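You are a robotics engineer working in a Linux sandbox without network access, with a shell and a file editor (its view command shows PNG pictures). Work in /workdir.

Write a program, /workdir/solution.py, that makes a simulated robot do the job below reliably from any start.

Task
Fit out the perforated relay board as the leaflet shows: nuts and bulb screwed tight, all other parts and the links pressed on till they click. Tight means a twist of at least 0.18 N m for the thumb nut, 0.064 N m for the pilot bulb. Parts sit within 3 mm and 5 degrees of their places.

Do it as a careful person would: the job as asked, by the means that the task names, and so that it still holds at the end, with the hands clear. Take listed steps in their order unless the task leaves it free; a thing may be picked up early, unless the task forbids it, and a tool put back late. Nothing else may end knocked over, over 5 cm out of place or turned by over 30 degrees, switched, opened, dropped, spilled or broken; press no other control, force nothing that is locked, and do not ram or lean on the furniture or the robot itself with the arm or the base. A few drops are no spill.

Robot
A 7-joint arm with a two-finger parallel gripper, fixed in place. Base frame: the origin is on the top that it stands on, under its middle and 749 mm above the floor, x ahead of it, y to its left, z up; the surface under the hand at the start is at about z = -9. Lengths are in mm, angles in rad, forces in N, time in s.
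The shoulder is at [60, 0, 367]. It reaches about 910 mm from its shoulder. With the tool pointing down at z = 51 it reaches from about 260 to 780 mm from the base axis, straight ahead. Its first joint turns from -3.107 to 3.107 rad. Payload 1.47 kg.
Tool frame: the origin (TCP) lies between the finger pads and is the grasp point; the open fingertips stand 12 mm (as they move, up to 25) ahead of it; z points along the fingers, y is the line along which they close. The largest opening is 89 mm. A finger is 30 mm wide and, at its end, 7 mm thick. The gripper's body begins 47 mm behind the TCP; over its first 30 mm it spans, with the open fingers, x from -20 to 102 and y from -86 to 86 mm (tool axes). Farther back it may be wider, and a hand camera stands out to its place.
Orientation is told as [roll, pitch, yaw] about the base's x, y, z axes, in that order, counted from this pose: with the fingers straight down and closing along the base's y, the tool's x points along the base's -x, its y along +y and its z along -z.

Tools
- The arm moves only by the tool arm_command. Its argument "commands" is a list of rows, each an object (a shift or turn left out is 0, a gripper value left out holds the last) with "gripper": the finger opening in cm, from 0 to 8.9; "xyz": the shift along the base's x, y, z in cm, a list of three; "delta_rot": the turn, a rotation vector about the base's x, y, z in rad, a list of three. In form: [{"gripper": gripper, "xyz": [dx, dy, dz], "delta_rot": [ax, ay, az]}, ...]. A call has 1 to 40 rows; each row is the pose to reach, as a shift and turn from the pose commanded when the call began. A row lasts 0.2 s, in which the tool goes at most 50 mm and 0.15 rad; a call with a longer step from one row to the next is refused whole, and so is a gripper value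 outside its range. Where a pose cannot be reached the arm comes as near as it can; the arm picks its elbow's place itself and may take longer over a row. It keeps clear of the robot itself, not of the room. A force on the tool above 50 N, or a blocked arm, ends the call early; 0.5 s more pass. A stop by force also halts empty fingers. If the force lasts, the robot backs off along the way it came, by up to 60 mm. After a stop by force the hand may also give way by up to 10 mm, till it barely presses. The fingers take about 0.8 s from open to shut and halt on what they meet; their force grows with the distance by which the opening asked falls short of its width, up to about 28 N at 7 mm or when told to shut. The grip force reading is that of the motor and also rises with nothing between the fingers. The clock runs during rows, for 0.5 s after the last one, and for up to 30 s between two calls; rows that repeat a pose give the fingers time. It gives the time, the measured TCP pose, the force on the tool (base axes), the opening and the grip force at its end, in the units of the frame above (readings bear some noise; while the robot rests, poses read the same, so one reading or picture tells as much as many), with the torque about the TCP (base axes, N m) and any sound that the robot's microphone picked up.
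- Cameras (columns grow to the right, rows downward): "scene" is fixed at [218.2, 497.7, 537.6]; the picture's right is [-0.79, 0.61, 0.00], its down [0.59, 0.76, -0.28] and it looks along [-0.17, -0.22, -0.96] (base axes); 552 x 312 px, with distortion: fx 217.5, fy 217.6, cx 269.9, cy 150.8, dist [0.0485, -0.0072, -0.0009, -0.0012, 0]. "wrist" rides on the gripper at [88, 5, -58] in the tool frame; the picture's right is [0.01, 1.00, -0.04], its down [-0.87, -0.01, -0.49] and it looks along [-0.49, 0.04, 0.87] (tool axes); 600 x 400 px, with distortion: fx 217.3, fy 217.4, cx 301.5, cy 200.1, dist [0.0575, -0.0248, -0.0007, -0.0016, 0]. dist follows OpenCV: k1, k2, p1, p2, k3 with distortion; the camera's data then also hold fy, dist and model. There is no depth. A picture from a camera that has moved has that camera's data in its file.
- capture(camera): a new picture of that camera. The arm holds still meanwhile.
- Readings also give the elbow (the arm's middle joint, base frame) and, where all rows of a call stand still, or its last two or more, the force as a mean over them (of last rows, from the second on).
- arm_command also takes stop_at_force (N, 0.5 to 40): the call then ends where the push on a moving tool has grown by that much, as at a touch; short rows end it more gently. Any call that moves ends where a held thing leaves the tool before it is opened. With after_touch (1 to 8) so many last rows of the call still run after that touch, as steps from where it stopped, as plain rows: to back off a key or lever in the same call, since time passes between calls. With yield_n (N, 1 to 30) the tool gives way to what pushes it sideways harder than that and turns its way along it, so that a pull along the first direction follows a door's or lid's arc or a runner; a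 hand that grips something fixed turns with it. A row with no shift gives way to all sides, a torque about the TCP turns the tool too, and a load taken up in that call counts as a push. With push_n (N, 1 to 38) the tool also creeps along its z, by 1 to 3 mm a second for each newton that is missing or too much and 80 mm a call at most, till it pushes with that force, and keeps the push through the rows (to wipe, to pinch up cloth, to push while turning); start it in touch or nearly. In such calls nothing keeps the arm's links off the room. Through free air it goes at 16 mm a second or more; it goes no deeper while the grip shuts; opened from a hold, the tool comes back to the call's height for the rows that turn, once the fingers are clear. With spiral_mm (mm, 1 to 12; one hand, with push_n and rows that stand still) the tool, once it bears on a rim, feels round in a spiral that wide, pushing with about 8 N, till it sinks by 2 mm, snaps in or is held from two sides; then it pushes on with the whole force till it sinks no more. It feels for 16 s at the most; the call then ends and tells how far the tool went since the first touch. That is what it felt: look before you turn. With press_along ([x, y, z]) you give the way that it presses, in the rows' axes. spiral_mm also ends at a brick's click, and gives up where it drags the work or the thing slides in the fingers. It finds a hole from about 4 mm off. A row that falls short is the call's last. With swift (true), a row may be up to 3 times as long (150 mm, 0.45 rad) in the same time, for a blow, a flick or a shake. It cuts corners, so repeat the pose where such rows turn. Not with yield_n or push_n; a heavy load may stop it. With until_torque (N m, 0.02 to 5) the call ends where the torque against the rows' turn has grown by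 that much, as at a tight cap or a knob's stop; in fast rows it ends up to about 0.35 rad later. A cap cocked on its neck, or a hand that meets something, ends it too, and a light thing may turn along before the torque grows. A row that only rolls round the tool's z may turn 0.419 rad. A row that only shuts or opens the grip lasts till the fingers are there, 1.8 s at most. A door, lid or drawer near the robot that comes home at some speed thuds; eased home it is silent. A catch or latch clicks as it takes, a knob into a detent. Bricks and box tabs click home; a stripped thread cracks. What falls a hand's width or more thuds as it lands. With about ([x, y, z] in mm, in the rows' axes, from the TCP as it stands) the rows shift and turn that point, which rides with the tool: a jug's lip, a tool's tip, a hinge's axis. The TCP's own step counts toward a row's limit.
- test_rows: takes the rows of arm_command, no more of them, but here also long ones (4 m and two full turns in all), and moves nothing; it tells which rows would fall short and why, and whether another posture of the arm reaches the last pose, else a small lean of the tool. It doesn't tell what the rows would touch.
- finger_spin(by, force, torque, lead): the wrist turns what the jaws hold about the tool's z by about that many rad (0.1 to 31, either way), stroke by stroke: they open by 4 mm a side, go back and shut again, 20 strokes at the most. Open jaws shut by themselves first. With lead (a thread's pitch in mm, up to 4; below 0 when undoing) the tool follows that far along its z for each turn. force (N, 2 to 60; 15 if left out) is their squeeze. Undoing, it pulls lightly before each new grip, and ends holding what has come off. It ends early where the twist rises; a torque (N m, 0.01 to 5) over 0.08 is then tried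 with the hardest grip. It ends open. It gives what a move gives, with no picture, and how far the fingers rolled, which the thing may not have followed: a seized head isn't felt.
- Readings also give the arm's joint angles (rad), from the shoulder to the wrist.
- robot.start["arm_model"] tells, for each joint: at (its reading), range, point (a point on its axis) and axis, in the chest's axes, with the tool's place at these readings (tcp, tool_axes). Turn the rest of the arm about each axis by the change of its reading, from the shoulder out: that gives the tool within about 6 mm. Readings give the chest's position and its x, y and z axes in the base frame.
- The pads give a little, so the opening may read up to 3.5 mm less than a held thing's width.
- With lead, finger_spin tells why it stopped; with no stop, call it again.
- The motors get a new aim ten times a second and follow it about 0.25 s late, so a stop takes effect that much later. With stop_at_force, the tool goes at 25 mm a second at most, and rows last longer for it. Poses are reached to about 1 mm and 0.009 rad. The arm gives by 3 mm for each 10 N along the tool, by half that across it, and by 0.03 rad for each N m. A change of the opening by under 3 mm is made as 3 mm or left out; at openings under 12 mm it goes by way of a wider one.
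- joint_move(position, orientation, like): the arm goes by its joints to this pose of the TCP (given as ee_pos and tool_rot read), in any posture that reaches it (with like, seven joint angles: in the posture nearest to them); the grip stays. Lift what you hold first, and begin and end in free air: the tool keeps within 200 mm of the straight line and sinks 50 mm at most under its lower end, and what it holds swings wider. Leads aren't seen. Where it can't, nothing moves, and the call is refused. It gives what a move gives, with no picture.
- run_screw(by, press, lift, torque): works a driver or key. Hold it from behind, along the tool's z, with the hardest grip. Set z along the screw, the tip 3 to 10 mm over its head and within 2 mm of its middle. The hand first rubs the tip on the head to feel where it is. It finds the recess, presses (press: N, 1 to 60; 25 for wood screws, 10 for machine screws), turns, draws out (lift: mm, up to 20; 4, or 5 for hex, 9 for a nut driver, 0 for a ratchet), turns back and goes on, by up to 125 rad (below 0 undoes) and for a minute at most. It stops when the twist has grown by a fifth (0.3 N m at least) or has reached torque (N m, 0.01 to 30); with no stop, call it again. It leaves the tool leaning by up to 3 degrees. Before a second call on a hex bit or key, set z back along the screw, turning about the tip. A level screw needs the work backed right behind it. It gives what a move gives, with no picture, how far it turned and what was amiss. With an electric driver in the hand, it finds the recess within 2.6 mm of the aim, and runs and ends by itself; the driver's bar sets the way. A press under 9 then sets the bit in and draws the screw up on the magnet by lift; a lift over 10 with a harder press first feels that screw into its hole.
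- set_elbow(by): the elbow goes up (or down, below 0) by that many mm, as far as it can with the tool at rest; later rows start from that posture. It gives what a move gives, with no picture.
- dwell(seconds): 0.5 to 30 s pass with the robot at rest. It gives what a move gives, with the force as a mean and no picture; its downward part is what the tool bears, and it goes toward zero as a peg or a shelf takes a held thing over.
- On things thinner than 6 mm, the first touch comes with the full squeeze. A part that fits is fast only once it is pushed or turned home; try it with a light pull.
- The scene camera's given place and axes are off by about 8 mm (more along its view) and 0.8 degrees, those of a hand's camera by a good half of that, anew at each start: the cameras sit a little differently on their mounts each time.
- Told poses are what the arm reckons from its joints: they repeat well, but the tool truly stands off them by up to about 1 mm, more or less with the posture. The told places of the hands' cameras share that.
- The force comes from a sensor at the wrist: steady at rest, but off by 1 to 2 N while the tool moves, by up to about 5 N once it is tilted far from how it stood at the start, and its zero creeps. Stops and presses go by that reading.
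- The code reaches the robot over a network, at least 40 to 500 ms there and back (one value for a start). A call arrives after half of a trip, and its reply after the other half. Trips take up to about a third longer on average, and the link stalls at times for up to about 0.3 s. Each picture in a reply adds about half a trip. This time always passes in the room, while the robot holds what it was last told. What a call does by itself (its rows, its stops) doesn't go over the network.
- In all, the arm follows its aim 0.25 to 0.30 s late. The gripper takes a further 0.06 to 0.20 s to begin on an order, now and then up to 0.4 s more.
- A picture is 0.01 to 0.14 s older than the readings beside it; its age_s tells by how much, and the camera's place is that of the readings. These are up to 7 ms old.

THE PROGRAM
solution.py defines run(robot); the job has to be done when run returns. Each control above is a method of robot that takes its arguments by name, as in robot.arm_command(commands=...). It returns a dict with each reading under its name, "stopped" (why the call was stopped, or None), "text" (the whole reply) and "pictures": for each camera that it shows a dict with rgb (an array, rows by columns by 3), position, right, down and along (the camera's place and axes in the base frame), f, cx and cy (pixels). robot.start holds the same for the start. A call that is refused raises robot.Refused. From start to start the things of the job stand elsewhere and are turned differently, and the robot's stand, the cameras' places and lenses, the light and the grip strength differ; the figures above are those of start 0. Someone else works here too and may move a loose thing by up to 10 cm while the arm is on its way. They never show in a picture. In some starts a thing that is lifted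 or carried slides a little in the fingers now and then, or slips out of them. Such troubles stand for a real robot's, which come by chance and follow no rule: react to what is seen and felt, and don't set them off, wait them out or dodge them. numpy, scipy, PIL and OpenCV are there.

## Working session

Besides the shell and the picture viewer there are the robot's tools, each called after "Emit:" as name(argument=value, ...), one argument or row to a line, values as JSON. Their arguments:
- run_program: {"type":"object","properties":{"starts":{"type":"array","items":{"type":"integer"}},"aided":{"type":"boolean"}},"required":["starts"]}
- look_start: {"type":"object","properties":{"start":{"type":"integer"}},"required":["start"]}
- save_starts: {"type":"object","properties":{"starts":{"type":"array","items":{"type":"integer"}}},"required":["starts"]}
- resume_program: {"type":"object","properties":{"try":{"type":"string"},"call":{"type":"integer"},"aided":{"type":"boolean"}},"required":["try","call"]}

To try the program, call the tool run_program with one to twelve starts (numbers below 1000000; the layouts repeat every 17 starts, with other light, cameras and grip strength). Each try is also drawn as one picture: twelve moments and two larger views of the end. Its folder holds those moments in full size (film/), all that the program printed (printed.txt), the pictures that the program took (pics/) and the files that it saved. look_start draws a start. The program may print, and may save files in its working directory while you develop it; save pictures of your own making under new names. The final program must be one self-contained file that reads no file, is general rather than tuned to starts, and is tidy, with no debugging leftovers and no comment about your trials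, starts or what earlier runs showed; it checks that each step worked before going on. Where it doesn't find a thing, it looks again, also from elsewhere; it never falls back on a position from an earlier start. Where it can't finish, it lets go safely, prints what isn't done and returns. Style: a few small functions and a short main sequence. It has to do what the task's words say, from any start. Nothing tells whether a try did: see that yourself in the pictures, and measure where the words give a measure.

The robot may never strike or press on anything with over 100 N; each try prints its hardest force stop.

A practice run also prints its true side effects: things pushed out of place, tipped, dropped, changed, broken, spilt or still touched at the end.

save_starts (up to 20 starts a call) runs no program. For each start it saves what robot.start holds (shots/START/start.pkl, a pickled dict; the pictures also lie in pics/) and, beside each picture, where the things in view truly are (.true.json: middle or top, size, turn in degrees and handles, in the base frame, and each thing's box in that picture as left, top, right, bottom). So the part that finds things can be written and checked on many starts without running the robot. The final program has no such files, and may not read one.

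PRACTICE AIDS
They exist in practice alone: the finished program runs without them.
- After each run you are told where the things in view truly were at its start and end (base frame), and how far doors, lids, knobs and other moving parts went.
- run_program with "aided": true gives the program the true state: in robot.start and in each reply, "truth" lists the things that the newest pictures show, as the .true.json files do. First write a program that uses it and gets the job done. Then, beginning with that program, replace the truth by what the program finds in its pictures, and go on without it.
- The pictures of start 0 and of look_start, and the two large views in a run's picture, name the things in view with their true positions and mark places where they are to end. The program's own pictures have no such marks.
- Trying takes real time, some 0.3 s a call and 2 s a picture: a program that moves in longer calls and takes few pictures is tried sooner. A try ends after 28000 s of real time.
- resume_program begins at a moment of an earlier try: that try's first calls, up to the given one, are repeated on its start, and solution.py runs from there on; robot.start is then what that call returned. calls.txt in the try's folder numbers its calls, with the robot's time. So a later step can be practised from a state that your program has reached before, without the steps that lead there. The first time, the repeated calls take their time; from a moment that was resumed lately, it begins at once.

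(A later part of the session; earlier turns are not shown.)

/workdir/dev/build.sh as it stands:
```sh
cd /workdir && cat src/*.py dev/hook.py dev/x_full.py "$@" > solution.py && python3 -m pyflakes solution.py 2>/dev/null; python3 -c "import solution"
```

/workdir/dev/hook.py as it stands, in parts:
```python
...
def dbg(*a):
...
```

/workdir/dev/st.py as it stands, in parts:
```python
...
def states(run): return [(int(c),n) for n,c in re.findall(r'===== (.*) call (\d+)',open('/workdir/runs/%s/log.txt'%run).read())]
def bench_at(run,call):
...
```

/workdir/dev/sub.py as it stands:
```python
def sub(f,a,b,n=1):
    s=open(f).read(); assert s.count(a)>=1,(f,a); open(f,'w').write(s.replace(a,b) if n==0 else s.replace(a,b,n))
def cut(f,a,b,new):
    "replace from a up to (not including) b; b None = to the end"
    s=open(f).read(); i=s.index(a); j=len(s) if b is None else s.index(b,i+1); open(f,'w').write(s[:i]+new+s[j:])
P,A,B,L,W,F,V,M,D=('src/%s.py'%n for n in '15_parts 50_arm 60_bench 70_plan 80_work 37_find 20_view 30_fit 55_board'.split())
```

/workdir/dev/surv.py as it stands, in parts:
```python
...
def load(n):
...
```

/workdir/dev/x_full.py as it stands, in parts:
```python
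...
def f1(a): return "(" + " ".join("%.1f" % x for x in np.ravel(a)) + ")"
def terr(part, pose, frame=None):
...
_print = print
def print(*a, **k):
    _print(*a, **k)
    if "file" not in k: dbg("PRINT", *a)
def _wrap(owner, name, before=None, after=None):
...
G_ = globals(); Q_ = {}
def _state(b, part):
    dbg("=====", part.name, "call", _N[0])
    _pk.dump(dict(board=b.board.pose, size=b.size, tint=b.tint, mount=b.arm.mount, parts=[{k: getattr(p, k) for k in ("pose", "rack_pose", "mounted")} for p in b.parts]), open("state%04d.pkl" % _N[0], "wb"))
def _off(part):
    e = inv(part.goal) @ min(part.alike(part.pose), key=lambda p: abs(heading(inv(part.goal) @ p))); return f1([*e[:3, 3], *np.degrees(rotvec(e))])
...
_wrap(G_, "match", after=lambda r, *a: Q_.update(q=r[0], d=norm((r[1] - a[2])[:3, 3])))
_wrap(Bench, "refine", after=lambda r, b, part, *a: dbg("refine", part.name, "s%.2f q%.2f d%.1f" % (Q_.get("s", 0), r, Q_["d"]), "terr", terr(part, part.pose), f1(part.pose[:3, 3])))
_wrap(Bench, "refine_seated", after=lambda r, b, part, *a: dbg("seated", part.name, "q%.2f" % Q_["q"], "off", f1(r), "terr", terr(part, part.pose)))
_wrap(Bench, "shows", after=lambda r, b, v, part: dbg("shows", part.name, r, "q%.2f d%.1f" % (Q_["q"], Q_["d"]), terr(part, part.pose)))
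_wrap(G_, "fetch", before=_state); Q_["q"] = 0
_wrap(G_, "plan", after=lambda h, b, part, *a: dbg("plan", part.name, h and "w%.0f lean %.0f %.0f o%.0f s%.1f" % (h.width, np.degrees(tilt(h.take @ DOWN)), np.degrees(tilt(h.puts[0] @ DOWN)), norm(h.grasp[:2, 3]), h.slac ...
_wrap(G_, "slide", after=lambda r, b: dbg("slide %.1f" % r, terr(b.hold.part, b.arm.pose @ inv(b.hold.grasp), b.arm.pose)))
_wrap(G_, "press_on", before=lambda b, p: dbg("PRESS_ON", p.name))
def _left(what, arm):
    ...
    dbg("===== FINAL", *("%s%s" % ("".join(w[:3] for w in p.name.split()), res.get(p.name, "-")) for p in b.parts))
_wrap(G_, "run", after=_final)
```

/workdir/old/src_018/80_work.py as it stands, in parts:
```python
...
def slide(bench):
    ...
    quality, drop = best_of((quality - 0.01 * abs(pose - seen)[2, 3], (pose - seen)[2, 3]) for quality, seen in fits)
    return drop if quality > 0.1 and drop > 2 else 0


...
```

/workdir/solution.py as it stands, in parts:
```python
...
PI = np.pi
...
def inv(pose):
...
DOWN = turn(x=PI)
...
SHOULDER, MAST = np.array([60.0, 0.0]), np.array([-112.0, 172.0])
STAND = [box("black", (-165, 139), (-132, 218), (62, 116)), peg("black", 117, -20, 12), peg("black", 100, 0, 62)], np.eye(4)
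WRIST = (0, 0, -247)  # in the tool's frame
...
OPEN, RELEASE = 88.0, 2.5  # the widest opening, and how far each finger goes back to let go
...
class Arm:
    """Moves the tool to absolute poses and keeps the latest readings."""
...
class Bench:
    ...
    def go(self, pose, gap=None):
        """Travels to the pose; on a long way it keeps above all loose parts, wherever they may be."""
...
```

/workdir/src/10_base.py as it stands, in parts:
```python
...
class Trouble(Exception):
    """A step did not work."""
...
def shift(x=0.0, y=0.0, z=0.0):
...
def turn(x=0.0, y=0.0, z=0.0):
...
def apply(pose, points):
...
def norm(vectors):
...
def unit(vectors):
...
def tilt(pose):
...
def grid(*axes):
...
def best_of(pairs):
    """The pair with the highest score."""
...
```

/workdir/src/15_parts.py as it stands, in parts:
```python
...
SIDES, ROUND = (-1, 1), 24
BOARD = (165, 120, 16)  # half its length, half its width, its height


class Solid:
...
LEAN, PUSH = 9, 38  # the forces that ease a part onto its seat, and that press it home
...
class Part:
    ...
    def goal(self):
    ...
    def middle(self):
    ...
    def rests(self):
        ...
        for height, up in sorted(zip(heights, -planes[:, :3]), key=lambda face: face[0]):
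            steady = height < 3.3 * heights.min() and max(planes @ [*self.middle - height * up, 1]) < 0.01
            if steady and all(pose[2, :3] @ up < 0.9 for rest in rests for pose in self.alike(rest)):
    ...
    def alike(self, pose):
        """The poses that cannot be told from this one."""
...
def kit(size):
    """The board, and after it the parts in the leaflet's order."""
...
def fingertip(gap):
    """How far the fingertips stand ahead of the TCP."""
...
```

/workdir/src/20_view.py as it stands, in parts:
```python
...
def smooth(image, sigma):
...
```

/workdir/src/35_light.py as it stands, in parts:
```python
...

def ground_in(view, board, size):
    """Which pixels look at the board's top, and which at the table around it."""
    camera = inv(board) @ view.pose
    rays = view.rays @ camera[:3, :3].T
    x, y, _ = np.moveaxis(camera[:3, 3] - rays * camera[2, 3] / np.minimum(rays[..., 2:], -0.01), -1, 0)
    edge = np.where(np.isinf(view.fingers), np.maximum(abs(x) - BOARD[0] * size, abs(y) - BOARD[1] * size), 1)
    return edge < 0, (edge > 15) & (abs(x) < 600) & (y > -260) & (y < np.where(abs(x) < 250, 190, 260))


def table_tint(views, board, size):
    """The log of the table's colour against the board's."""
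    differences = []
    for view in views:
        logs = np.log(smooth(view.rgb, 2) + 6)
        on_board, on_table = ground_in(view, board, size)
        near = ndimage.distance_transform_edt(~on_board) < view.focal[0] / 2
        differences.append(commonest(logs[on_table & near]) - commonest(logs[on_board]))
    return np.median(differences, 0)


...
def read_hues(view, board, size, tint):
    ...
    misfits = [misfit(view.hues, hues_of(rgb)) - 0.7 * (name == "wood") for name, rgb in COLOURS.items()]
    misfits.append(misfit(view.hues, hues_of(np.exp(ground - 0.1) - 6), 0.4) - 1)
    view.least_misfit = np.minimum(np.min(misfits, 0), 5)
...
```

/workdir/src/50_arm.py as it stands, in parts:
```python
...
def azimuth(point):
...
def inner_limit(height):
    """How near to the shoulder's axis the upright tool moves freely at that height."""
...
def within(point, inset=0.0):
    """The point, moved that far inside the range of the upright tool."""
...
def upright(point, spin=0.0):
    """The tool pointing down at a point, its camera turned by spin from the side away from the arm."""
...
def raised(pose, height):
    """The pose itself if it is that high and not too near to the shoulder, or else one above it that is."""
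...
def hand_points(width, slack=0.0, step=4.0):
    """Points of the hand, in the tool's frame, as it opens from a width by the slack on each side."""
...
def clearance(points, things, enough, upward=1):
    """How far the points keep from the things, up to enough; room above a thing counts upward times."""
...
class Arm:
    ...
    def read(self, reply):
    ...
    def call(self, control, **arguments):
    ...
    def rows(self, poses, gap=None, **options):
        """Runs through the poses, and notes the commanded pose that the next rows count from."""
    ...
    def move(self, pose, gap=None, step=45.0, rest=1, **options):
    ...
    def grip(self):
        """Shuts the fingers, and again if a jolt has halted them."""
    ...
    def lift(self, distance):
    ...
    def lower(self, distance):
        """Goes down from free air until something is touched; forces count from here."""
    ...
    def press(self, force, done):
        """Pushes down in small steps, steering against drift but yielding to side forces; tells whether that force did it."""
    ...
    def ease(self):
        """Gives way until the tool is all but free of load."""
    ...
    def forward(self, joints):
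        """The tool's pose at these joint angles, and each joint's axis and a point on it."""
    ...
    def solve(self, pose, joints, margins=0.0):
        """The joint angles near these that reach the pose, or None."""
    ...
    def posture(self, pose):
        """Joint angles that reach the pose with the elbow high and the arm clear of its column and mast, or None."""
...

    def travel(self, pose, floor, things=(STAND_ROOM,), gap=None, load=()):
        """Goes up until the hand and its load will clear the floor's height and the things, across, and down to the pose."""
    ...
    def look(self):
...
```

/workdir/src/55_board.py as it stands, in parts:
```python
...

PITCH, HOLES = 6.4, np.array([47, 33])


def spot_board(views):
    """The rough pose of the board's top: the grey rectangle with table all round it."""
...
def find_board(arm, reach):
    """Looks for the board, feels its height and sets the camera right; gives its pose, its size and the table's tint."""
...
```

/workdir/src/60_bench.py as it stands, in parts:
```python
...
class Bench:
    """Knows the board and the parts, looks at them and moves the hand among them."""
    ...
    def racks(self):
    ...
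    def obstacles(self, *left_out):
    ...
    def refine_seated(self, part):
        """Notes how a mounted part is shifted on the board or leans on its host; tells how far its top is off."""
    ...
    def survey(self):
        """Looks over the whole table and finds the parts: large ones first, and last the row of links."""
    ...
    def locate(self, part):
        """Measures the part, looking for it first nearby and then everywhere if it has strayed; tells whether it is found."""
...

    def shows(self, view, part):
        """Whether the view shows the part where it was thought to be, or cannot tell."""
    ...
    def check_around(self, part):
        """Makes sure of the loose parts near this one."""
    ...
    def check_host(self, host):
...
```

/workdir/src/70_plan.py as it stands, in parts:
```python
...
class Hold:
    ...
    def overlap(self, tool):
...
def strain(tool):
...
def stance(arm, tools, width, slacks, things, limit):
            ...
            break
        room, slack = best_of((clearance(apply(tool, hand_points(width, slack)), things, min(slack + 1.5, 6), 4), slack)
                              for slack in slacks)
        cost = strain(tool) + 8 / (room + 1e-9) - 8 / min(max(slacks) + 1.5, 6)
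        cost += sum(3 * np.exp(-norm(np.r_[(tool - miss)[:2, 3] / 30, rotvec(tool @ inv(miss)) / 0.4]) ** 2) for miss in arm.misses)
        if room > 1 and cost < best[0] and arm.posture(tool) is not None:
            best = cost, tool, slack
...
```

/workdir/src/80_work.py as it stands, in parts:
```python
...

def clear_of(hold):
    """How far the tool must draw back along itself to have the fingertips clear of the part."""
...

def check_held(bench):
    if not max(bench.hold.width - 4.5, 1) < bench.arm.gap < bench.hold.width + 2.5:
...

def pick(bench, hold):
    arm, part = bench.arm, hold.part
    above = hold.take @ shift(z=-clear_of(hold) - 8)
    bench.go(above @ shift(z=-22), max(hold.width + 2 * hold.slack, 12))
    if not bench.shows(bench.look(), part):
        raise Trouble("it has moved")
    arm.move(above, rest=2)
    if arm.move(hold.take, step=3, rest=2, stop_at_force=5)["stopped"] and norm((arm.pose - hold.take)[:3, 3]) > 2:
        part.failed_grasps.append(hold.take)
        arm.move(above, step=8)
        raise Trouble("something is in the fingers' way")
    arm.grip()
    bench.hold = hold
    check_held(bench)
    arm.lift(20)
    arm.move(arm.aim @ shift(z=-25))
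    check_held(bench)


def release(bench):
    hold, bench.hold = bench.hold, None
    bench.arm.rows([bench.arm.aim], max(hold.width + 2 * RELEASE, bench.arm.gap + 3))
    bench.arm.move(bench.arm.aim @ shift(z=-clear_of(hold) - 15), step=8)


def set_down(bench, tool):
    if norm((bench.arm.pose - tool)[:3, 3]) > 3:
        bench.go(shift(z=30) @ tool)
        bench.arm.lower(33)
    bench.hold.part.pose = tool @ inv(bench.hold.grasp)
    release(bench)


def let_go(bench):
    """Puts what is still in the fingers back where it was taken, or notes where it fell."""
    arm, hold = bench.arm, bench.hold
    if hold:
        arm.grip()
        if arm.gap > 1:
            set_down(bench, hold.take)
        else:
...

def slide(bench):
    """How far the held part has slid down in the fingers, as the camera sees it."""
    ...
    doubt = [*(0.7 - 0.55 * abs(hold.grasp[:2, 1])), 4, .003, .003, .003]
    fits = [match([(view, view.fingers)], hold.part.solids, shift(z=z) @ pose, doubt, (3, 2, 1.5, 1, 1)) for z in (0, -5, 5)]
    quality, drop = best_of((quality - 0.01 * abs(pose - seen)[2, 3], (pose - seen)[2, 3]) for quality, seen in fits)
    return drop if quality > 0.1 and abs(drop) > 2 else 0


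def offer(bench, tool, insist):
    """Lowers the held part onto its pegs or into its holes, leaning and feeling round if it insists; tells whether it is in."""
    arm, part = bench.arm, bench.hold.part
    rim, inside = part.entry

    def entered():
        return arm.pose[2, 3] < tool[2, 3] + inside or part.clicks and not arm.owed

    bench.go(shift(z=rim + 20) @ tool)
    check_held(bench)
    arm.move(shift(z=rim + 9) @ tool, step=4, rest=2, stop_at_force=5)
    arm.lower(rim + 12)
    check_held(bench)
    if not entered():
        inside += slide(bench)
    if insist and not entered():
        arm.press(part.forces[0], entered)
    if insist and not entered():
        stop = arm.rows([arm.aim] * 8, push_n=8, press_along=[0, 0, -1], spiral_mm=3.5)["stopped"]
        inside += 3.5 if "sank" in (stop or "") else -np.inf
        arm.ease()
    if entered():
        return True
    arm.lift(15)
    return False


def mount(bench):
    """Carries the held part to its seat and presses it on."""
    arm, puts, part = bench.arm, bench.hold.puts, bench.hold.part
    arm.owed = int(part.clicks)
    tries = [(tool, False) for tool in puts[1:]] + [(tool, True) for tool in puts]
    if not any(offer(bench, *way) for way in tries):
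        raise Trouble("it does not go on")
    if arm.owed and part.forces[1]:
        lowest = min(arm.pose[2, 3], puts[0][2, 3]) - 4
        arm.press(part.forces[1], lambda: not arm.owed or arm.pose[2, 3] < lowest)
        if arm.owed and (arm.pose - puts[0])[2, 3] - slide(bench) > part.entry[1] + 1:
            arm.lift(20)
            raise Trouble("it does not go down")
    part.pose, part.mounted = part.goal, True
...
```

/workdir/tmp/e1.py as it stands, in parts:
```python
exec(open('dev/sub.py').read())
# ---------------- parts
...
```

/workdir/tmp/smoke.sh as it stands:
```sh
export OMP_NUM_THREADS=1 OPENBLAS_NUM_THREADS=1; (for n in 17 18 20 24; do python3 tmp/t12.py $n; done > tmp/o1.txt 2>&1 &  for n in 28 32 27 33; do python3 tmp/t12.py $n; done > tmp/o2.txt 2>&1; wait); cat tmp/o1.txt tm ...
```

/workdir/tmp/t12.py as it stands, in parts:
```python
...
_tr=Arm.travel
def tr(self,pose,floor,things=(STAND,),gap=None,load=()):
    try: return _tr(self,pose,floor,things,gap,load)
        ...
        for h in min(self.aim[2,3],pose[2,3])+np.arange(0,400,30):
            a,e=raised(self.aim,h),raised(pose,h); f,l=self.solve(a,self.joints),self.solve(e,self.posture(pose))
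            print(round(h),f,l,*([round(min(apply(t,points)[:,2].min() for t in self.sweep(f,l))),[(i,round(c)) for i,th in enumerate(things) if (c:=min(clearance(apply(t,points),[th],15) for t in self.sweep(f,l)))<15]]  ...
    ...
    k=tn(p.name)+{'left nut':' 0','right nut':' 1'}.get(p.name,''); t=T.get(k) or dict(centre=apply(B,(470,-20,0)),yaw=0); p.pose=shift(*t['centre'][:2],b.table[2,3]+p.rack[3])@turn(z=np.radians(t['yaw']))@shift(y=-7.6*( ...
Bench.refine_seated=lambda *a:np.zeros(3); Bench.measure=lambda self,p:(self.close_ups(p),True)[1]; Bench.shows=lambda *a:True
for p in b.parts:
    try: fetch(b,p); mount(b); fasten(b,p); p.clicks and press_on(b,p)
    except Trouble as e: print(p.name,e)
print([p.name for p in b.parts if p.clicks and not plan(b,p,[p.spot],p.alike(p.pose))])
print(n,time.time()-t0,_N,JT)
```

```bash
cd /workdir && cat > tmp/e2.py <<'EOF'
exec(open('dev/sub.py').read())
G='src/35_light.py'
cut(G,'def ground_in(','def table_tint(','''def ground_in(view, board, size):
    """Which pixels look at the board's top, which at the table around it, and their places on a board of nominal size."""
    camera = inv(board) @ view.pose
    rays = view.rays @ camera[:3, :3].T
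    x, y, _ = np.moveaxis(camera[:3, 3] - rays * camera[2, 3] / np.minimum(rays[..., 2:], -0.01), -1, 0)
    edge = np.where(np.isinf(view.fingers), np.maximum(abs(x) - BOARD[0] * size, abs(y) - BOARD[1] * size), 1)
    return edge < 0, (edge > 15) & (abs(x) < 600) & (y > -260) & (y < np.where(abs(x) < 250, 190, 260)), np.dstack([x, y]) / size


def holes_hidden(view, places):
    """For each pixel: from -1 where the board's holes show to 1 where they should but do not."""
    grey, perforated = np.log(view.rgb.mean(2, keepdims=True) + 6), (abs(places) < PITCH * (HOLES / 2 - 1)).all(2)
    waves = np.clip(grey - smooth(grey, 2), -0.1, 0.1) * np.exp(2j * PI * places / PITCH)
    strength = np.hypot(*(smooth(wave, view.focal[0] / 40) for wave in (waves.real, waves.imag))).min(2)
    usual = np.percentile(np.r_[strength[perforated], 0.01], 80)
    return perforated * np.clip(1.5 - 4 * strength / usual, -1, 1)


''')
sub(G,'on_board, on_table = ground_in(view, board, size)\n        near','on_board, on_table, _ = ground_in(view, board, size)\n        near')
sub(G,'on_board, on_table = ground_in','on_board, on_table, places = ground_in')
sub(G,'- 6), 0.4) - 1)','- 6), 0.4) - 1 + np.float32(holes_hidden(view, places)))')
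sub(D,'PITCH, HOLES = 6.4, np.array([47, 33])\n\n\n','')
sub(P,'its height\n','its height\nPITCH, HOLES = 6.4, np.array([47, 33])\n')

cut(W,'def clear_of(','def check_held','')
cut(W,'def pick(','def slide(','''def pick(bench, hold):
    arm, part = bench.arm, hold.part
    above = shift(z=hold.overlap(hold.take) + 8) @ hold.take
    bench.go(shift(z=22) @ above, max(hold.width + 2 * hold.slack, 12))
    if not bench.shows(bench.look(), part):
        raise Trouble("it has moved")
    arm.move(above, rest=2)
    if arm.move(hold.take, step=3, rest=2, stop_at_force=5)["stopped"] and norm((arm.pose - hold.take)[:3, 3]) > 3:
        arm.misses.append(hold.take)
        arm.move(above, step=8)
        raise Trouble("something is in the fingers' way")
    if np.ptp(apply(part.pose, part.corners)[:, 2]) < 6:
        arm.lower(2)
    arm.grip()
    bench.hold = hold
    check_held(bench)
    arm.lift(hold.overlap(hold.take) + 15)
    check_held(bench)


def release(bench):
    arm, hold, bench.hold = bench.arm, bench.hold, None
    arm.rows([arm.aim], max(hold.width + 2 * RELEASE, arm.gap + 3))
    arm.lift(hold.overlap(arm.aim) + 15)


def set_down(bench, tool):
    arm, hold = bench.arm, bench.hold
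    if norm((arm.pose - tool)[:3, 3]) > 4:
        offer(bench, tool, insist=bool(hold.part.rack[3]))
    hold.part.pose = arm.pose @ inv(hold.grasp)
    release(bench)


def let_go(bench):
    """Puts what is still in the fingers back where it was taken, or notes where it fell."""
    arm, hold = bench.arm, bench.hold
    if hold:
        arm.grip()
        if arm.gap > 1:
            hold.width = arm.gap + 1
            set_down(bench, hold.take)
        else:
            hold.part.pose = shift(*(arm.pose - hold.take)[:2, 3]) @ hold.take @ inv(hold.grasp)
            bench.hold = None
            arm.lift(40)


''')
sub(W,'for z in (0, -5, 5)]','for z in (0, -5)]')
sub(W,'abs(drop) > 2','drop > 2')
cut(W,'def offer(',None,'''def offer(bench, tool, insist):
    """Lowers the held part onto its pegs or into its holes, leaning and feeling round if it insists; tells whether it is in."""
    arm, part = bench.arm, bench.hold.part
    (rim, inside), owed = part.entry, arm.owed

    def entered():
        return arm.pose[2, 3] < tool[2, 3] + inside or arm.owed < owed

    bench.go(shift(z=rim + 20) @ tool)
    check_held(bench)
    if not arm.move(shift(z=rim + 9) @ tool, step=4, rest=2, stop_at_force=5)["stopped"]:
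        arm.lower(rim + 20)
    check_held(bench)
    if not entered():
        inside += slide(bench)
    if entered() or not insist:
        return entered()
    if arm.press(part.forces[0], entered):
        return True
    stop = arm.rows([arm.aim] * 8, push_n=8, press_along=[0, 0, -1], spiral_mm=3.5)["stopped"]
    inside += 3.5 if "sank" in (stop or "") else -np.inf
    arm.ease()
    return entered()


def mount(bench):
    """Carries the held part to its seat and presses it on."""
    arm, puts, part = bench.arm, bench.hold.puts, bench.hold.part
    arm.owed = int(part.clicks)
    for tool, insist in [(tool, False) for tool in puts[1:]] + [(tool, True) for tool in puts]:
        if offer(bench, tool, insist):
            break
        arm.lift(15)
    else:
        arm.misses += puts
        raise Trouble("it does not go on")
    if arm.owed and part.forces[1]:
        lowest = min(arm.pose[2, 3], tool[2, 3]) - 4
        arm.press(part.forces[1], lambda: not arm.owed or arm.pose[2, 3] < lowest)
        if arm.owed and (arm.pose - tool)[2, 3] - slide(bench) > part.entry[1] + 1:
            arm.lift(20)
            raise Trouble("it does not go down")
    part.pose, part.mounted = part.goal, True
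    release(bench)


def press_on(bench, part, spots):
    """Presses on a mounted part with the fingertips until all has clicked."""
    arm, hold = bench.arm, plan(bench, part, spots, part.alike(part.pose))
    if hold:
        tool = hold.puts[0]
        bench.go(shift(z=hold.overlap(tool) + 23) @ tool, hold.width)
        arm.move(shift(z=9) @ tool, step=4, rest=2, stop_at_force=5)
        arm.lower(14)
        arm.press(PUSH + 2, lambda: not arm.owed or arm.pose[2, 3] < tool[2, 3] - 6)
        arm.lift(hold.overlap(tool) + 15)


def latch(bench, part):
    """Presses home the part if it has not clicked, and whatever has popped loose near it; tells whether all is fast."""
    mounted = [other for other in bench.parts if other.mounted and other.clicks]
    mounted.sort(key=lambda other: (other not in (part, part.host), norm((other.pose - part.pose)[:3, 3])))
    for count, order in ((2, 1), (5, -1)):
        for other in mounted[:count]:
            if bench.arm.popped or bench.arm.owed and other is part:
                press_on(bench, other, other.spots[::order])
    return not bench.arm.owed


def screw(bench, part):
    """Turns the part, which stands on its thread, until it is tight; tells whether it got so."""
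    arm, (torque, lead), (_, width, point, depth) = bench.arm, part.thread, part.grips[0]
    point = apply(part.goal, point + [0, 0, 4])
    lean = np.arcsin(max(inner_limit(0) - 15 - norm(point[:2] - SHOULDER), 0) / WRIST[2])
    tool = upright(point) @ turn(y=lean) @ shift(z=depth - fingertip(width))
    for _ in range(8):
        bench.go(shift(z=45) @ tool, width + 12)
        arm.move(tool, step=4, rest=2, stop_at_force=5)
        stop = arm.call("finger_spin", by=25, torque=torque, lead=lead)["stopped"] or ""
        arm.rows([arm.aim], width + 12)
        arm.lift(50)
        if "twist" in stop or "jaws" in stop:
            break
        latch(bench, part)
    return "twist" in stop


def fetch(bench, part):
    """Finds the part and picks it up; tells whether that hold suits its seat. A square part may need a quarter turn there."""
    bench.check_around(part)
    if not bench.locate(part):
        raise Trouble("it is not to be found")
    part.strayed, goals = True, part.alike(part.goal)
    ways, seat = [[poses] for poses in bench.stopovers(part)], [goals[::2], goals[1::2]] if part.folds == 4 else [goals]
    ways.insert(int(tilt(part.pose) > 0.5), seat)
    for way in ways:
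        hold = plan(bench, part, part.grips, *way)
        if hold:
            pick(bench, hold)
            return way is seat
    raise Trouble("there is no way to hold it")


def fasten(bench, part):
    """Makes the part fast and looks it over; a click or a tight thread counts for more than the look."""
    tight = bool(part.thread) and screw(bench, part)
    latched = latch(bench, part)
    in_place = norm(bench.refine_seated(part) * [1, 1, 0.6]) < 3
    part.done = latched and (tight if part.thread else part.clicks or in_place)
    part.mounted = part.done or tight
    if not (part.done and in_place):
        raise Trouble("it is not fast" if in_place else "it is not seen in its place")


def fit(bench, part):
    """Takes the part to its seat and makes it fast; one that lies badly is only stood up, to be taken anew."""
    let_go(bench)
    if not part.mounted:
        bench.check_host(part.host)
        if not fetch(bench, part):
            set_down(bench, bench.hold.puts[0])
            return
        mount(bench)
    fasten(bench, part)


def set_up(arm, reach):
    bench = Bench(arm, *find_board(arm, reach))
    bench.survey()
    return bench


def withdraw(bench):
    if bench.hold:
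        bench.arm.lower(200)
        release(bench)
    bench.arm.move(raised(bench.arm.aim, bench.table[2, 3] + 250))


def attempt(step, *arguments):
    try:
        return step(*arguments)
    except Trouble as trouble:
        print("  Trouble:", trouble)
        return None


def run(robot):
    arm = Arm(robot)
    bench = attempt(set_up, arm, 390) or attempt(set_up, arm, 480)
    if not bench:
        print("Not done: any of the steps, as the board was not found")
        return
    for part in bench.parts:
        for _ in range(8):
            if (part.needs or part.host).done and not part.done:
                print("Fitting the", part.name)
                attempt(fit, bench, part)
                attempt(let_go, bench)
    attempt(withdraw, bench)
    left = [part.name for part in bench.parts if not part.done]
    print("Not done: " + ", ".join(left) if left else "All parts are fitted.")
''')
sub(B,'''    def shows(''','''    def stopovers(self, part):
        """Choices of poses in which to set a part down, the most upright first: in its rack, or just over a free spot."""
        things, spots = self.things(part) + self.racks(), grid(range(-440, 441, 40), range(-200, 161, 40), [8]).reshape(-1, 3)
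        _, spot = best_of((clearance(spot[None], things, 120) - 0.4 * norm(within(spot, 240) - spot)
                           - 0.05 * norm(spot - part.pose[:3, 3]), spot) for spot in apply(self.table, spots))
        choices = [[shift(*spot) @ turn(z=k * PI / 4) @ rest for k in range(8)]
                   for rest in part.rests if tilt(rest) < tilt(part.pose) + 0.3]
        return choices if part.rack_pose is None else [part.alike(part.rack_pose), *choices]

    def shows(''')
EOF
python3 tmp/e2.py && cat > tmp/v1.py <<'EOF'
exec(open('/workdir/dev/st.py').read())
for p in kit(1)[1:]:
    print(p.name, p.middle.round(1), [(round(np.degrees(tilt(r))), r[2,:2].round(1).tolist(), round(apply(r,p.middle)[2],1)) for r in p.rests])
EOF
python3 tmp/v1.py
```

```text
rail [1.9 0.  3.1] [(0, [0.0, 0.0], np.float64(3.1))]
left nut [-0.   0.  11.2] [(0, [0.0, 0.0], np.float64(11.2)), (54, [0.4, 0.7], np.float64(12.0)), (90, [-1.0, -0.3], np.float64(12.5)), (180, [-0.0, 0.0], np.float64(6.5))]
right nut [-0.   0.  11.2] [(0, [0.0, 0.0], np.float64(11.2)), (54, [0.4, 0.7], np.float64(12.0)), (90, [-1.0, -0.3], np.float64(12.5)), (180, [-0.0, 0.0], np.float64(6.5))]
grey relay [-0.   4.  38.3] [(0, [0.0, 0.0], np.float64(38.3)), (76, [0.0, -1.0], np.float64(34.2)), (90, [1.0, 0.0], np.float64(22.6)), (90, [-1.0, 0.0], np.float64(22.6)), (90, [0.0, 1.0], np.float64(34.8)), (117, [0.0, 0.9], np.float64(32.5)), (132, [0.0, -0.7], np.float64(49.9)), (165, [0.0, 0.3], np.float64(44.4))]
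blue relay [-0.   4.  38.3] [(0, [0.0, 0.0], np.float64(38.3)), (76, [0.0, -1.0], np.float64(34.2)), (90, [1.0, 0.0], np.float64(22.6)), (90, [-1.0, 0.0], np.float64(22.6)), (90, [0.0, 1.0], np.float64(34.8)), (117, [0.0, 0.9], np.float64(32.5)), (132, [0.0, -0.7], np.float64(49.9)), (165, [0.0, 0.3], np.float64(44.4))]
grey block [-0.  -0.  26.2] [(90, [1.0, 0.0], np.float64(7.5)), (90, [0.0, 1.0], np.float64(24.0)), (116, [0.0, -0.9], np.float64(23.3)), (180, [-0.0, 0.0], np.float64(18.3))]
blue block [-0.  -0.  26.2] [(90, [1.0, 0.0], np.float64(7.5)), (90, [0.0, 1.0], np.float64(24.0)), (116, [0.0, -0.9], np.float64(23.3)), (180, [-0.0, 0.0], np.float64(18.3))]
green block [-0.  -0.  26.2] [(90, [1.0, 0.0], np.float64(7.5)), (90, [0.0, 1.0], np.float64(24.0)), (116, [0.0, -0.9], np.float64(23.3)), (180, [-0.0, 0.0], np.float64(18.3))]
red cover [-0.  -0.   6.1] [(0, [0.0, 0.0], np.float64(6.1)), (90, [0.7, 0.7], np.float64(8.0)), (180, [0.0, 0.0], np.float64(4.9))]
white cover [-0.  -0.   6.1] [(0, [0.0, 0.0], np.float64(6.1)), (90, [0.7, 0.7], np.float64(8.0)), (180, [0.0, 0.0], np.float64(4.9))]
blue link [-0.  0. 21.] [(90, [0.0, -1.0], np.float64(2.1))]
yellow link [-0.  0. 21.] [(90, [0.0, -1.0], np.float64(2.1))]
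red link [-0.   0.  21.6] [(90, [0.0, 1.0], np.float64(2.1))]
green link [-0.   0.  21.6] [(90, [0.0, 1.0], np.float64(2.1))]
fuse base [0.  0.  9.2] [(0, [0.0, 0.0], np.float64(9.2)), (90, [-1.0, -0.0], np.float64(12.7)), (90, [0.0, 1.0], np.float64(27.8)), (180, [0.0, 0.0], np.float64(11.6))]
breaker [-0.  -0.2 13.5] [(0, [0.0, 0.0], np.float64(13.5)), (90, [-1.0, 0.0], np.float64(16.5)), (90, [1.0, 0.0], np.float64(16.5)), (90, [0.0, 1.0], np.float64(32.8)), (90, [0.0, -1.0], np.float64(33.2)), (133, [0.7, 0.0], np.float64(19.3)), (133, [-0.7, 0.0], np.float64(19.3)), (166, [0.0, -0.2], np.float64(19.8))]
switch [-0.   0.3  9. ] [(0, [0.0, 0.0], np.float64(9.0)), (90, [-1.0, 0.0], np.float64(17.4)), (90, [1.0, 0.0], np.float64(17.4)), (90, [0.0, -1.0], np.float64(25.7)), (90, [0.0, 1.0], np.float64(26.3)), (150, [0.5, 0.0], np.float64(14.1)), (150, [-0.5, 0.0], np.float64(14.1)), (180, [-0.0, -0.0], np.float64(12.4))]
lampholder [-0.  -0.  10.9] [(0, [0.0, 0.0], np.float64(10.9)), (114, [0.0, -0.9], np.float64(19.7)), (128, [-0.6, -0.6], np.float64(22.3)), (180, [-0.0, 0.0], np.float64(20.5))]
bulb [-0.  -0.  38.5] [(0, [0.0, 0.0], np.float64(38.5)), (78, [0.9, -0.3], np.float64(13.7)), (180, [-0.0, 0.0], np.float64(21.5))]
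fuse carrier [-0.  -0.  16.2] [(0, [0.0, 0.0], np.float64(16.2)), (37, [0.0, -0.6], np.float64(16.0)), (90, [-1.0, 0.0], np.float64(9.8)), (90, [0.0, -1.0], np.float64(17.9)), (180, [-0.0, -0.0], np.float64(8.7))]
```

```bash
cd /workdir && cat > tmp/e3.py <<'EOF'
exec(open('dev/sub.py').read())
sub(P,'3.3 * heights','3.6 * heights')
X='dev/x_full.py'
cut(X,'_wrap(Bench, "refine", after','_wrap(Bench, "refine_seated"','''_wrap(Bench, "settle", after=lambda r, b, part, *a: dbg("refine", part.name, "s%.2f q%.2f d%.1f" % (Q_.get("s", 0), r, Q_["d"]), "terr", terr(part, part.pose), f1(part.pose[:3, 3])))
_wrap(Bench, "refine", after=lambda r, *a: Q_.setdefault("fits", []).append("%.0f:%.0f" % (np.degrees(tilt(r[1])), 100 * r[0])))
def _save(b, what):
    _pk.dump(dict(board=b.board.pose, size=b.size, tint=b.tint, mount=b.arm.mount, parts=[{k: getattr(p, k) for k in ("pose", "rack_pose", "mounted", "strayed", "done")} for p in b.parts]), open("state%04d.pkl" % _N[0], "wb"))
    with open("marks.txt", "a") as f: _print(_N[0], what, file=f)
_wrap(Bench, "examine", before=lambda b, p: (Q_.update(fits=[]), _save(b, "examine " + p.name)), after=lambda r, b, part: dbg("X", "q%.2f" % r[0], "t%.0f" % np.degrees(tilt(r[1])), terr(part, r[1])))
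_wrap(Bench, "seek", before=lambda b, p, v, *a: _save(b, "seek%d %s" % (len(v), p.name)), after=lambda r, b, p, *a: r or dbg("NOTFOUND", p.name))
_wrap(G_, "set_down", before=lambda b, t: dbg("SETDOWN"))
''')
cut(X,'    _pk.dump(dict(board=b.board.pose, size=b.size, tint=b.tint, mount=b.arm.mount, parts=[{k: getattr(p, k) for k in ("pose", "rack_pose", "mounted")}','def _off','    _save(b, "fetch " + part.name)\n')
sub(X,'if "file" not in k: dbg("PRINT", *a)','if "file" not in k and a[0] != "Fitting the": dbg("PRINT", *a[a[0] == "  Trouble:":])')
sub(X,'''    _print(*a, **k)
''','''    if a[0] not in ("Fitting the", "  Trouble:"): _print(*a, **k)
''')
sub(X,'before=lambda b, p: dbg("PRESS_ON"','before=lambda b, p, s: dbg("PRESS_ON"')
sub(X,'_wrap(G_, "run", after=_final)','_wrap(G_, "run", after=lambda *a: attempt(_final, *a))')
sub(X,'''_wrap(G_, "plan", after=lambda h, b, part, *a: dbg("plan", part.name, h and "w%.0f lean %.0f %.0f o%.0f s%.1f" % (h.width, np.degrees(tilt(h.take @ DOWN)), np.degrees(tilt(h.puts[0] @ DOWN)), norm(h.grasp[:2, 3]), h.slack)))''',
'''_wrap(G_, "plan", before=lambda *a: Q_.update(t=_tm.process_time()), after=lambda h, b, part, *a: dbg("plan", part.name, h and "w%.0f lean %.0f %.0f o%.0f s%.1f" % (h.width, np.degrees(tilt(h.take @ DOWN)), np.degrees(tilt(h.puts[0] @ DOWN)), norm(h.grasp[:2, 3]), h.slack), *["%.0fs" % t for t in [_tm.process_time() - Q_["t"]] if t > 8]))''')
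sub('tmp/t12.py','Bench.measure=','Bench.confirm=')
sub('tmp/t12.py','press_on(b,p)','press_on(b,p,p.spots)')
sub('tmp/t12.py','[p.spot]','p.spots')
sub('tmp/t12.py','things=(STAND,)','things=(STAND_ROOM,)')
sub('tmp/t12.py','self.solve(e,self.posture(pose))','self.posture(e)')
sub('tmp/t12.py','try: fetch(b,p);','try: fetch(b,p) or print("stopover",p.name);')
EOF
python3 tmp/e3.py && cat > dev/x_drop.py <<'EOF'
# ---- dev: lets parts fall on the way, to practise the recovery
_swing = Arm.swing; _DROPPED = set(); _RNG = []
def _dropping(self, pose, joints, leg):
    h = BENCH and BENCH[0].hold
    if not _RNG: _RNG.append(np.random.default_rng(int(abs(sum(self.robot.start["ee_pos"])) * 10)))
    rng = _RNG[0]
    if h and h.part.name not in _DROPPED and norm((pose - self.pose)[:2, 3]) > 60:
        _DROPPED.add(h.part.name)
        if rng.random() < DROP.get(h.part.name.split()[-1], DROP[""]):
            stop = self.joints + (joints - self.joints) * rng.uniform(.1, .95); tool = self.forward(stop)[0]
            _swing(self, tool, stop, leg)
            way = np.r_[unit((pose - tool)[:2, 3]), 0] * min(rng.uniform(10, 30), norm((pose - tool)[:2, 3]) / 3)
            spin = rng.normal(size=3) * [.05, .05, .03] * (h.part.name != "rail"); spin *= min(1, .12 / (norm(spin) + 1e-9))
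            self.rows([shift(*way * k) @ self.aim @ turn(*spin * k) for k in (1, 2, 3)], self.gap + 14)
            dbg("FORCED DROP", f1(apply(inv(BENCH[0].table), tool[:3, 3]).round()))
            raise Trouble("dropped")
    return _swing(self, pose, joints, leg)
Arm.swing = _dropping
DROP = {"": .5, "rail": .25, "relay": .3, "link": .4}
EOF
bash dev/build.sh && (python3 tmp/t12.py 33 & python3 tmp/t12.py 17; wait)
```

```text
[]
33 46.344444036483765 [741] [275, np.float64(458.97352488044567)]
lampholder there is no way to hold it
['lampholder']
17 272.23842430114746 [720] [263, np.float64(449.7285627608353)]
```

```bash
cd /workdir && python3 - <<'EOF'
import pickle,numpy as np
r='/workdir/runs/015_start17/'; B,s,M=pickle.load(open(r+'cal.pkl','rb')); T=pickle.load(open(r+'truth.pkl','rb'))
print(B.round(2)); print({k:(t['centre'],t['yaw']) for k,t in T.items() if 'lamp' in k or 'nut' in k}); print(B@[470,-20,0,1])
EOF
```

```text
[[  0.52   0.86   0.   221.95]
 [ -0.86   0.52   0.   241.71]
 [ -0.    -0.     1.     7.61]
 [  0.     0.     0.     1.  ]]
{'thumb nut 0': ([321.0, -63.0, 1.0], -89.0), 'thumb nut 1': ([190.0, -78.0, 1.0], -41.0)}
[ 448.2163401  -170.73273055    7.50917187    1.        ]
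```

```bash
cd /workdir && cat > tmp/e4.py <<'EOF'
exec(open('dev/sub.py').read())
sub(L,'''        room, slack = best_of(''','''        if clearance(apply(tool, hand_points(width, min(slacks))), things, 1, 4) < 1:
            continue
        room, slack = best_of(''')
sub(L,'8 / (room + 1e-9)','8 / room')
sub(L,'if room > 1 and cost','if cost')
EOF
python3 tmp/e4.py; cat > tmp/v2.py <<'EOF'
exec(open('/workdir/dev/st.py').read())
run='019_start54'; rng=np.random.default_rng(int(sys.argv[1]))
for call,name in states(run):
    if name not in sys.argv[2:]: continue
    b=bench_at(run,call); p=b.by[name]; spot=apply(b.table,(-230,-10,0)) if p.rack[3] else p.pose[:3,3]
    if p.rack[3]: spot=apply(b.table,(260,0,0))
    for rest in p.rests:
        if tilt(rest)<.1: continue
        p.pose=shift(*spot)@turn(z=rng.uniform(0,6.3))@rest; out=[]
        for step in range(3):
            t0=time.time(); goals=p.alike(p.goal)
            ways,seat=[[x] for x in b.stopovers(p)],[goals[::2],goals[1::2]] if p.folds==4 else [goals]
            ways.insert(int(tilt(p.pose)>.5),seat)
            for way in ways:
                h=plan(b,p,p.grips,*way)
                if h: break
            if not h: out.append('NONE'); break
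            p.pose=shift(z=-8*(way is not seat and not (p.rack[3] and way is ways[0])))@h.puts[0]@inv(h.grasp)
            tip=apply(inv(h.grasp),min(p.grips,key=lambda g:abs(g[1]-h.width))[2])
            out.append('w%.0f lean %.0f %.0f o%.0f d%.1f ->%s %.0fs'%(h.width,np.degrees(tilt(h.take@DOWN)),np.degrees(tilt(h.puts[0]@DOWN)),tip[0],fingertip(h.width)-tip[2],'seat' if way is seat else '%.0f'%np.degrees(tilt(p.pose)),time.time()-t0))
            if way is seat: break
        print(name,'%.0f'%np.degrees(tilt(rest)),out,flush=True)
EOF
(timeout 550 python3 tmp/v2.py 0 "left nut" "grey relay" "blue block" "red cover" "red link" > /tmp/a.txt 2>&1 & timeout 550 python3 tmp/v2.py 0 "blue link" "fuse base" breaker switch lampholder bulb "fuse carrier" > /tmp/b.txt 2>&1; wait); cat /tmp/a.txt /tmp/b.txt
```

```text
left nut 54 ['w25 lean 18 36 o4 d4.5 ->0 1s', 'w25 lean 0 0 o0 d4.5 ->seat 0s']
left nut 90 ['w25 lean 36 54 o4 d4.5 ->0 1s', 'w25 lean 0 0 o0 d4.5 ->seat 0s']
left nut 180 ['w25 lean 0 0 o-4 d2.2 ->180 2s', 'w25 lean 0 0 o0 d2.2 ->180 1s', 'w25 lean 0 0 o0 d2.2 ->180 1s']
grey relay 76 ['w45 lean 40 36 o0 d14.9 ->0 0s', 'w45 lean 0 0 o-0 d14.9 ->seat 1s']
grey relay 90 ['w61 lean 30 60 o-0 d9.9 ->0 1s', 'w45 lean 0 0 o-0 d14.9 ->seat 1s']
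grey relay 90 ['w61 lean 36 54 o4 d5.0 ->0 1s', 'w45 lean 0 0 o-0 d14.9 ->seat 0s']
grey relay 90 ['w45 lean 24 66 o4 d14.9 ->0 1s', 'w45 lean 0 0 o-0 d14.9 ->seat 2s']
grey relay 117 ['w45 lean 9 18 o-0 d14.9 ->90 5s', 'w45 lean 0 0 o0 d14.9 ->90 21s', 'w45 lean 0 0 o0 d14.9 ->90 21s']
grey relay 132 ['w45 lean 18 38 o0 d14.9 ->76 1s', 'w45 lean 34 42 o-4 d14.9 ->0 1s', 'w45 lean 0 0 o-0 d14.9 ->seat 0s']
grey relay 165 ['w45 lean 33 42 o0 d14.9 ->90 7s', 'w45 lean 0 0 o0 d14.9 ->90 21s', 'w45 lean 0 0 o0 d14.9 ->90 21s']
blue block 90 ['w48 lean 48 42 o-11 d0.0 ->0 2s', 'w48 lean 0 0 o0 d7.9 ->seat 0s']
blue block 90 ['w15 lean 36 54 o0 d7.9 ->0 4s', 'w48 lean 0 0 o0 d7.9 ->seat 0s']
blue block 116 ['w15 lean 8 18 o-4 d7.9 ->90 1s', 'w15 lean 30 60 o-0 d15.9 ->0 5s', 'w48 lean 0 0 o0 d7.9 ->seat 0s']
blue block 180 ['w48 lean 30 60 o-8 d0.0 ->90 2s', 'w48 lean 48 42 o-8 d0.0 ->0 1s', 'w48 lean 0 0 o0 d7.9 ->seat 0s']
red cover 90 ['w16 lean 0 15 o0 d3.5 ->90 21s', 'w16 lean 60 30 o-8 d0.0 ->0 3s', 'w16 lean 0 0 o0 d3.5 ->seat 2s']
red cover 180 ['w16 lean 66 28 o-11 d0.0 ->90 8s', 'w16 lean 24 66 o0 d0.0 ->0 4s', 'w16 lean 0 0 o0 d3.5 ->seat 3s']
red link 90 ['w20 lean 36 53 o-13 d-0.0 ->seat 1s']
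blue link 90 ['w14 lean 48 42 o-13 d-0.0 ->0 1s', 'w14 lean 0 1 o0 d4.0 ->seat 0s']
fuse base 90 ['w55 lean 54 36 o-4 d2.0 ->0 1s', 'w25 lean 6 6 o0 d9.9 ->seat 0s']
fuse base 90 ['w25 lean 36 54 o0 d9.9 ->0 1s', 'w25 lean 6 6 o0 d9.9 ->seat 0s']
fuse base 180 ['w55 lean 54 36 o-4 d4.0 ->90 1s', 'w55 lean 54 36 o-4 d2.0 ->0 1s', 'w25 lean 6 6 o0 d9.9 ->seat 0s']
breaker 90 ['w66 lean 36 54 o-0 d6.0 ->0 1s', 'w33 lean 0 0 o4 d6.0 ->seat 3s']
breaker 90 ['w66 lean 48 42 o-0 d0.0 ->0 1s', 'w33 lean 0 0 o4 d6.0 ->seat 5s']
breaker 90 ['w33 lean 42 48 o-0 d6.0 ->0 1s', 'w33 lean 0 0 o4 d6.0 ->seat 5s']
breaker 90 ['w33 lean 42 48 o-0 d11.9 ->0 0s', 'w33 lean 0 0 o4 d6.0 ->seat 4s']
breaker 133 ['NONE']
breaker 133 ['w66 lean 19 24 o-4 d0.0 ->90 2s', 'w66 lean 36 54 o-0 d6.0 ->0 1s', 'w33 lean 0 0 o4 d6.0 ->seat 3s']
breaker 166 ['w33 lean 34 42 o-0 d6.0 ->90 1s', 'w33 lean 42 48 o-0 d11.9 ->0 0s', 'w33 lean 0 0 o4 d6.0 ->seat 4s']
switch 90 ['w52 lean 36 54 o-0 d3.5 ->0 1s', 'w35 lean 0 0 o8 d0.0 ->seat 10s']
switch 90 ['w52 lean 30 60 o-0 d6.9 ->0 2s', 'w35 lean 0 0 o8 d0.0 ->seat 9s']
switch 90 ['w35 lean 42 48 o-0 d6.9 ->0 1s', 'w35 lean 0 0 o8 d0.0 ->seat 9s']
switch 90 ['w35 lean 42 48 o-0 d6.9 ->0 0s', 'w35 lean 0 0 o8 d0.0 ->seat 16s']
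switch 150 ['w52 lean 18 42 o-4 d0.0 ->90 4s', 'w52 lean 54 36 o-4 d6.9 ->0 1s', 'w35 lean 0 0 o8 d0.0 ->seat 9s']
switch 150 ['w52 lean 24 36 o4 d6.9 ->90 1s', 'w52 lean 36 54 o0 d6.9 ->0 1s', 'w35 lean 0 0 o8 d0.0 ->seat 9s']
switch 180 ['w52 lean 36 54 o4 d3.5 ->90 1s', 'w52 lean 36 54 o0 d6.9 ->0 1s', 'w35 lean 0 0 o8 d0.0 ->seat 9s']
lampholder 114 ['w25 lean 6 6 o-11 d6.9 ->114 3s', 'w25 lean 6 6 o-11 d6.9 ->114 5s', 'w25 lean 6 6 o-11 d6.9 ->114 6s']
lampholder 128 ['w46 lean 36 12 o4 d3.0 ->114 1s', 'w25 lean 6 6 o-11 d6.9 ->114 6s', 'w25 lean 6 6 o-11 d6.9 ->114 5s']
lampholder 180 ['w46 lean 30 36 o0 d3.0 ->114 0s', 'w25 lean 6 6 o-11 d6.9 ->114 5s', 'w25 lean 6 6 o-11 d6.9 ->114 6s']
bulb 78 ['w28 lean 24 53 o4 d5.0 ->1 2s', 'w28 lean 5 6 o0 d9.9 ->seat 1s']
bulb 180 ['w28 lean 36 67 o-4 d5.0 ->78 1s', 'w28 lean 36 42 o4 d5.0 ->1 1s', 'w28 lean 5 6 o0 d9.9 ->seat 1s']
fuse carrier 37 ['w19 lean 19 17 o-4 d6.0 ->1 1s', 'w19 lean 5 6 o-0 d6.0 ->seat 0s']
fuse carrier 90 ['w36 lean 24 67 o-4 d-0.0 ->1 3s', 'w19 lean 5 6 o-0 d6.0 ->seat 0s']
fuse carrier 90 ['w19 lean 48 43 o4 d3.0 ->1 2s', 'w19 lean 5 6 o-0 d6.0 ->seat 0s']
fuse carrier 180 ['w36 lean 54 36 o-11 d0.0 ->90 2s', 'w36 lean 24 67 o-4 d-0.0 ->1 4s', 'w19 lean 5 6 o-0 d6.0 ->seat 0s']
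```

```bash
cd /workdir && cat > tmp/e5.py <<'EOF'
exec(open('dev/sub.py').read())
cut(B,'        choices = [[shift(*spot)','        return choices','''        places = [shift(*spot) @ turn(z=azimuth(spot) + k * PI / 4) for k in (1, 3, 5, 7)]
        rests = part.rests[0], turn(y=0.3) @ part.rests[0], *part.rests[1:]
        choices = [[pose for place in places for pose in part.alike(place @ rest)]
                   for rest in rests if tilt(rest) < tilt(part.pose) + 0.25]
''')
EOF
python3 tmp/e5.py; cat > tmp/v3.py <<'EOF'
exec(open('/workdir/dev/st.py').read())
run='019_start54'
call=[c for c,n in states(run) if n=='switch'][0]; b=bench_at(run,call); p=b.by['switch']
h=plan(b,p,p.grips,p.alike(p.goal)); print(h.grasp[:3,3],h.take[:3,3],h.puts[0][:3,3])
for least,cost,width,grasp in sorted(grasps_of(p,p.grips,([p.pose],[p.goal])),key=lambda w:w[0])[:4]:
    print(round(least,2),width,grasp[:3,3],clearance(hand_points(width + 4) - [0, 0, 4], [(p.solids, inv(grasp))], 1.5))
    for t in (p.pose@grasp,p.goal@grasp): print('  ',round(strain(t),2),[(i,round(c,1)) for i,th in enumerate(b.obstacles(p)) if (c:=clearance(apply(t,hand_points(width,2.5)),[th],6,4))<6],b.arm.posture(t))
EOF
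python3 tmp/v3.py
```

```text
[-0.  -8.  34.4] [ 62.75 474.54  26.84] [179.23 195.08  41.96]
0.0 34.54065718219817 [-0.    0.   27.45] 1.5
   0.07 [] [ 1.42  0.66  0.11  2.16 -0.2   0.33  1.37]
   0.0 [(2, np.float64(4.0)), (3, 0), (10, 0), (17, np.float64(0.2))] [ 1.01  0.3  -0.    3.   -0.   -0.15  0.48]
0.0 34.54065718219817 [ 0.   -0.   27.45] 1.5
   0.41 [] [ 1.42  0.66  0.11  2.16 -0.2   0.33 -1.77]
   1.51 [(2, 0), (3, 0)] [ 1.01  0.3  -0.    3.   -0.   -0.15 -2.66]
0.16 34.54065718219817 [-0.    4.   27.45] 1.5
   0.07 [] [ 1.42  0.66  0.1   2.16 -0.2   0.33  1.36]
   0.0 [(2, np.float64(4.0)), (3, 0), (10, 0), (17, np.float64(1.7))] [ 1.    0.3  -0.    2.99 -0.   -0.14  0.48]
0.16 34.54065718219817 [-0.   -4.   27.45] 1.5
   0.07 [] [ 1.42  0.66  0.11  2.17 -0.21  0.33  1.38]
   0.0 [(2, np.float64(4.0)), (3, 0), (10, 0), (17, np.float64(3.3))] [ 1.02  0.29 -0.    3.01 -0.   -0.16  0.49]
```

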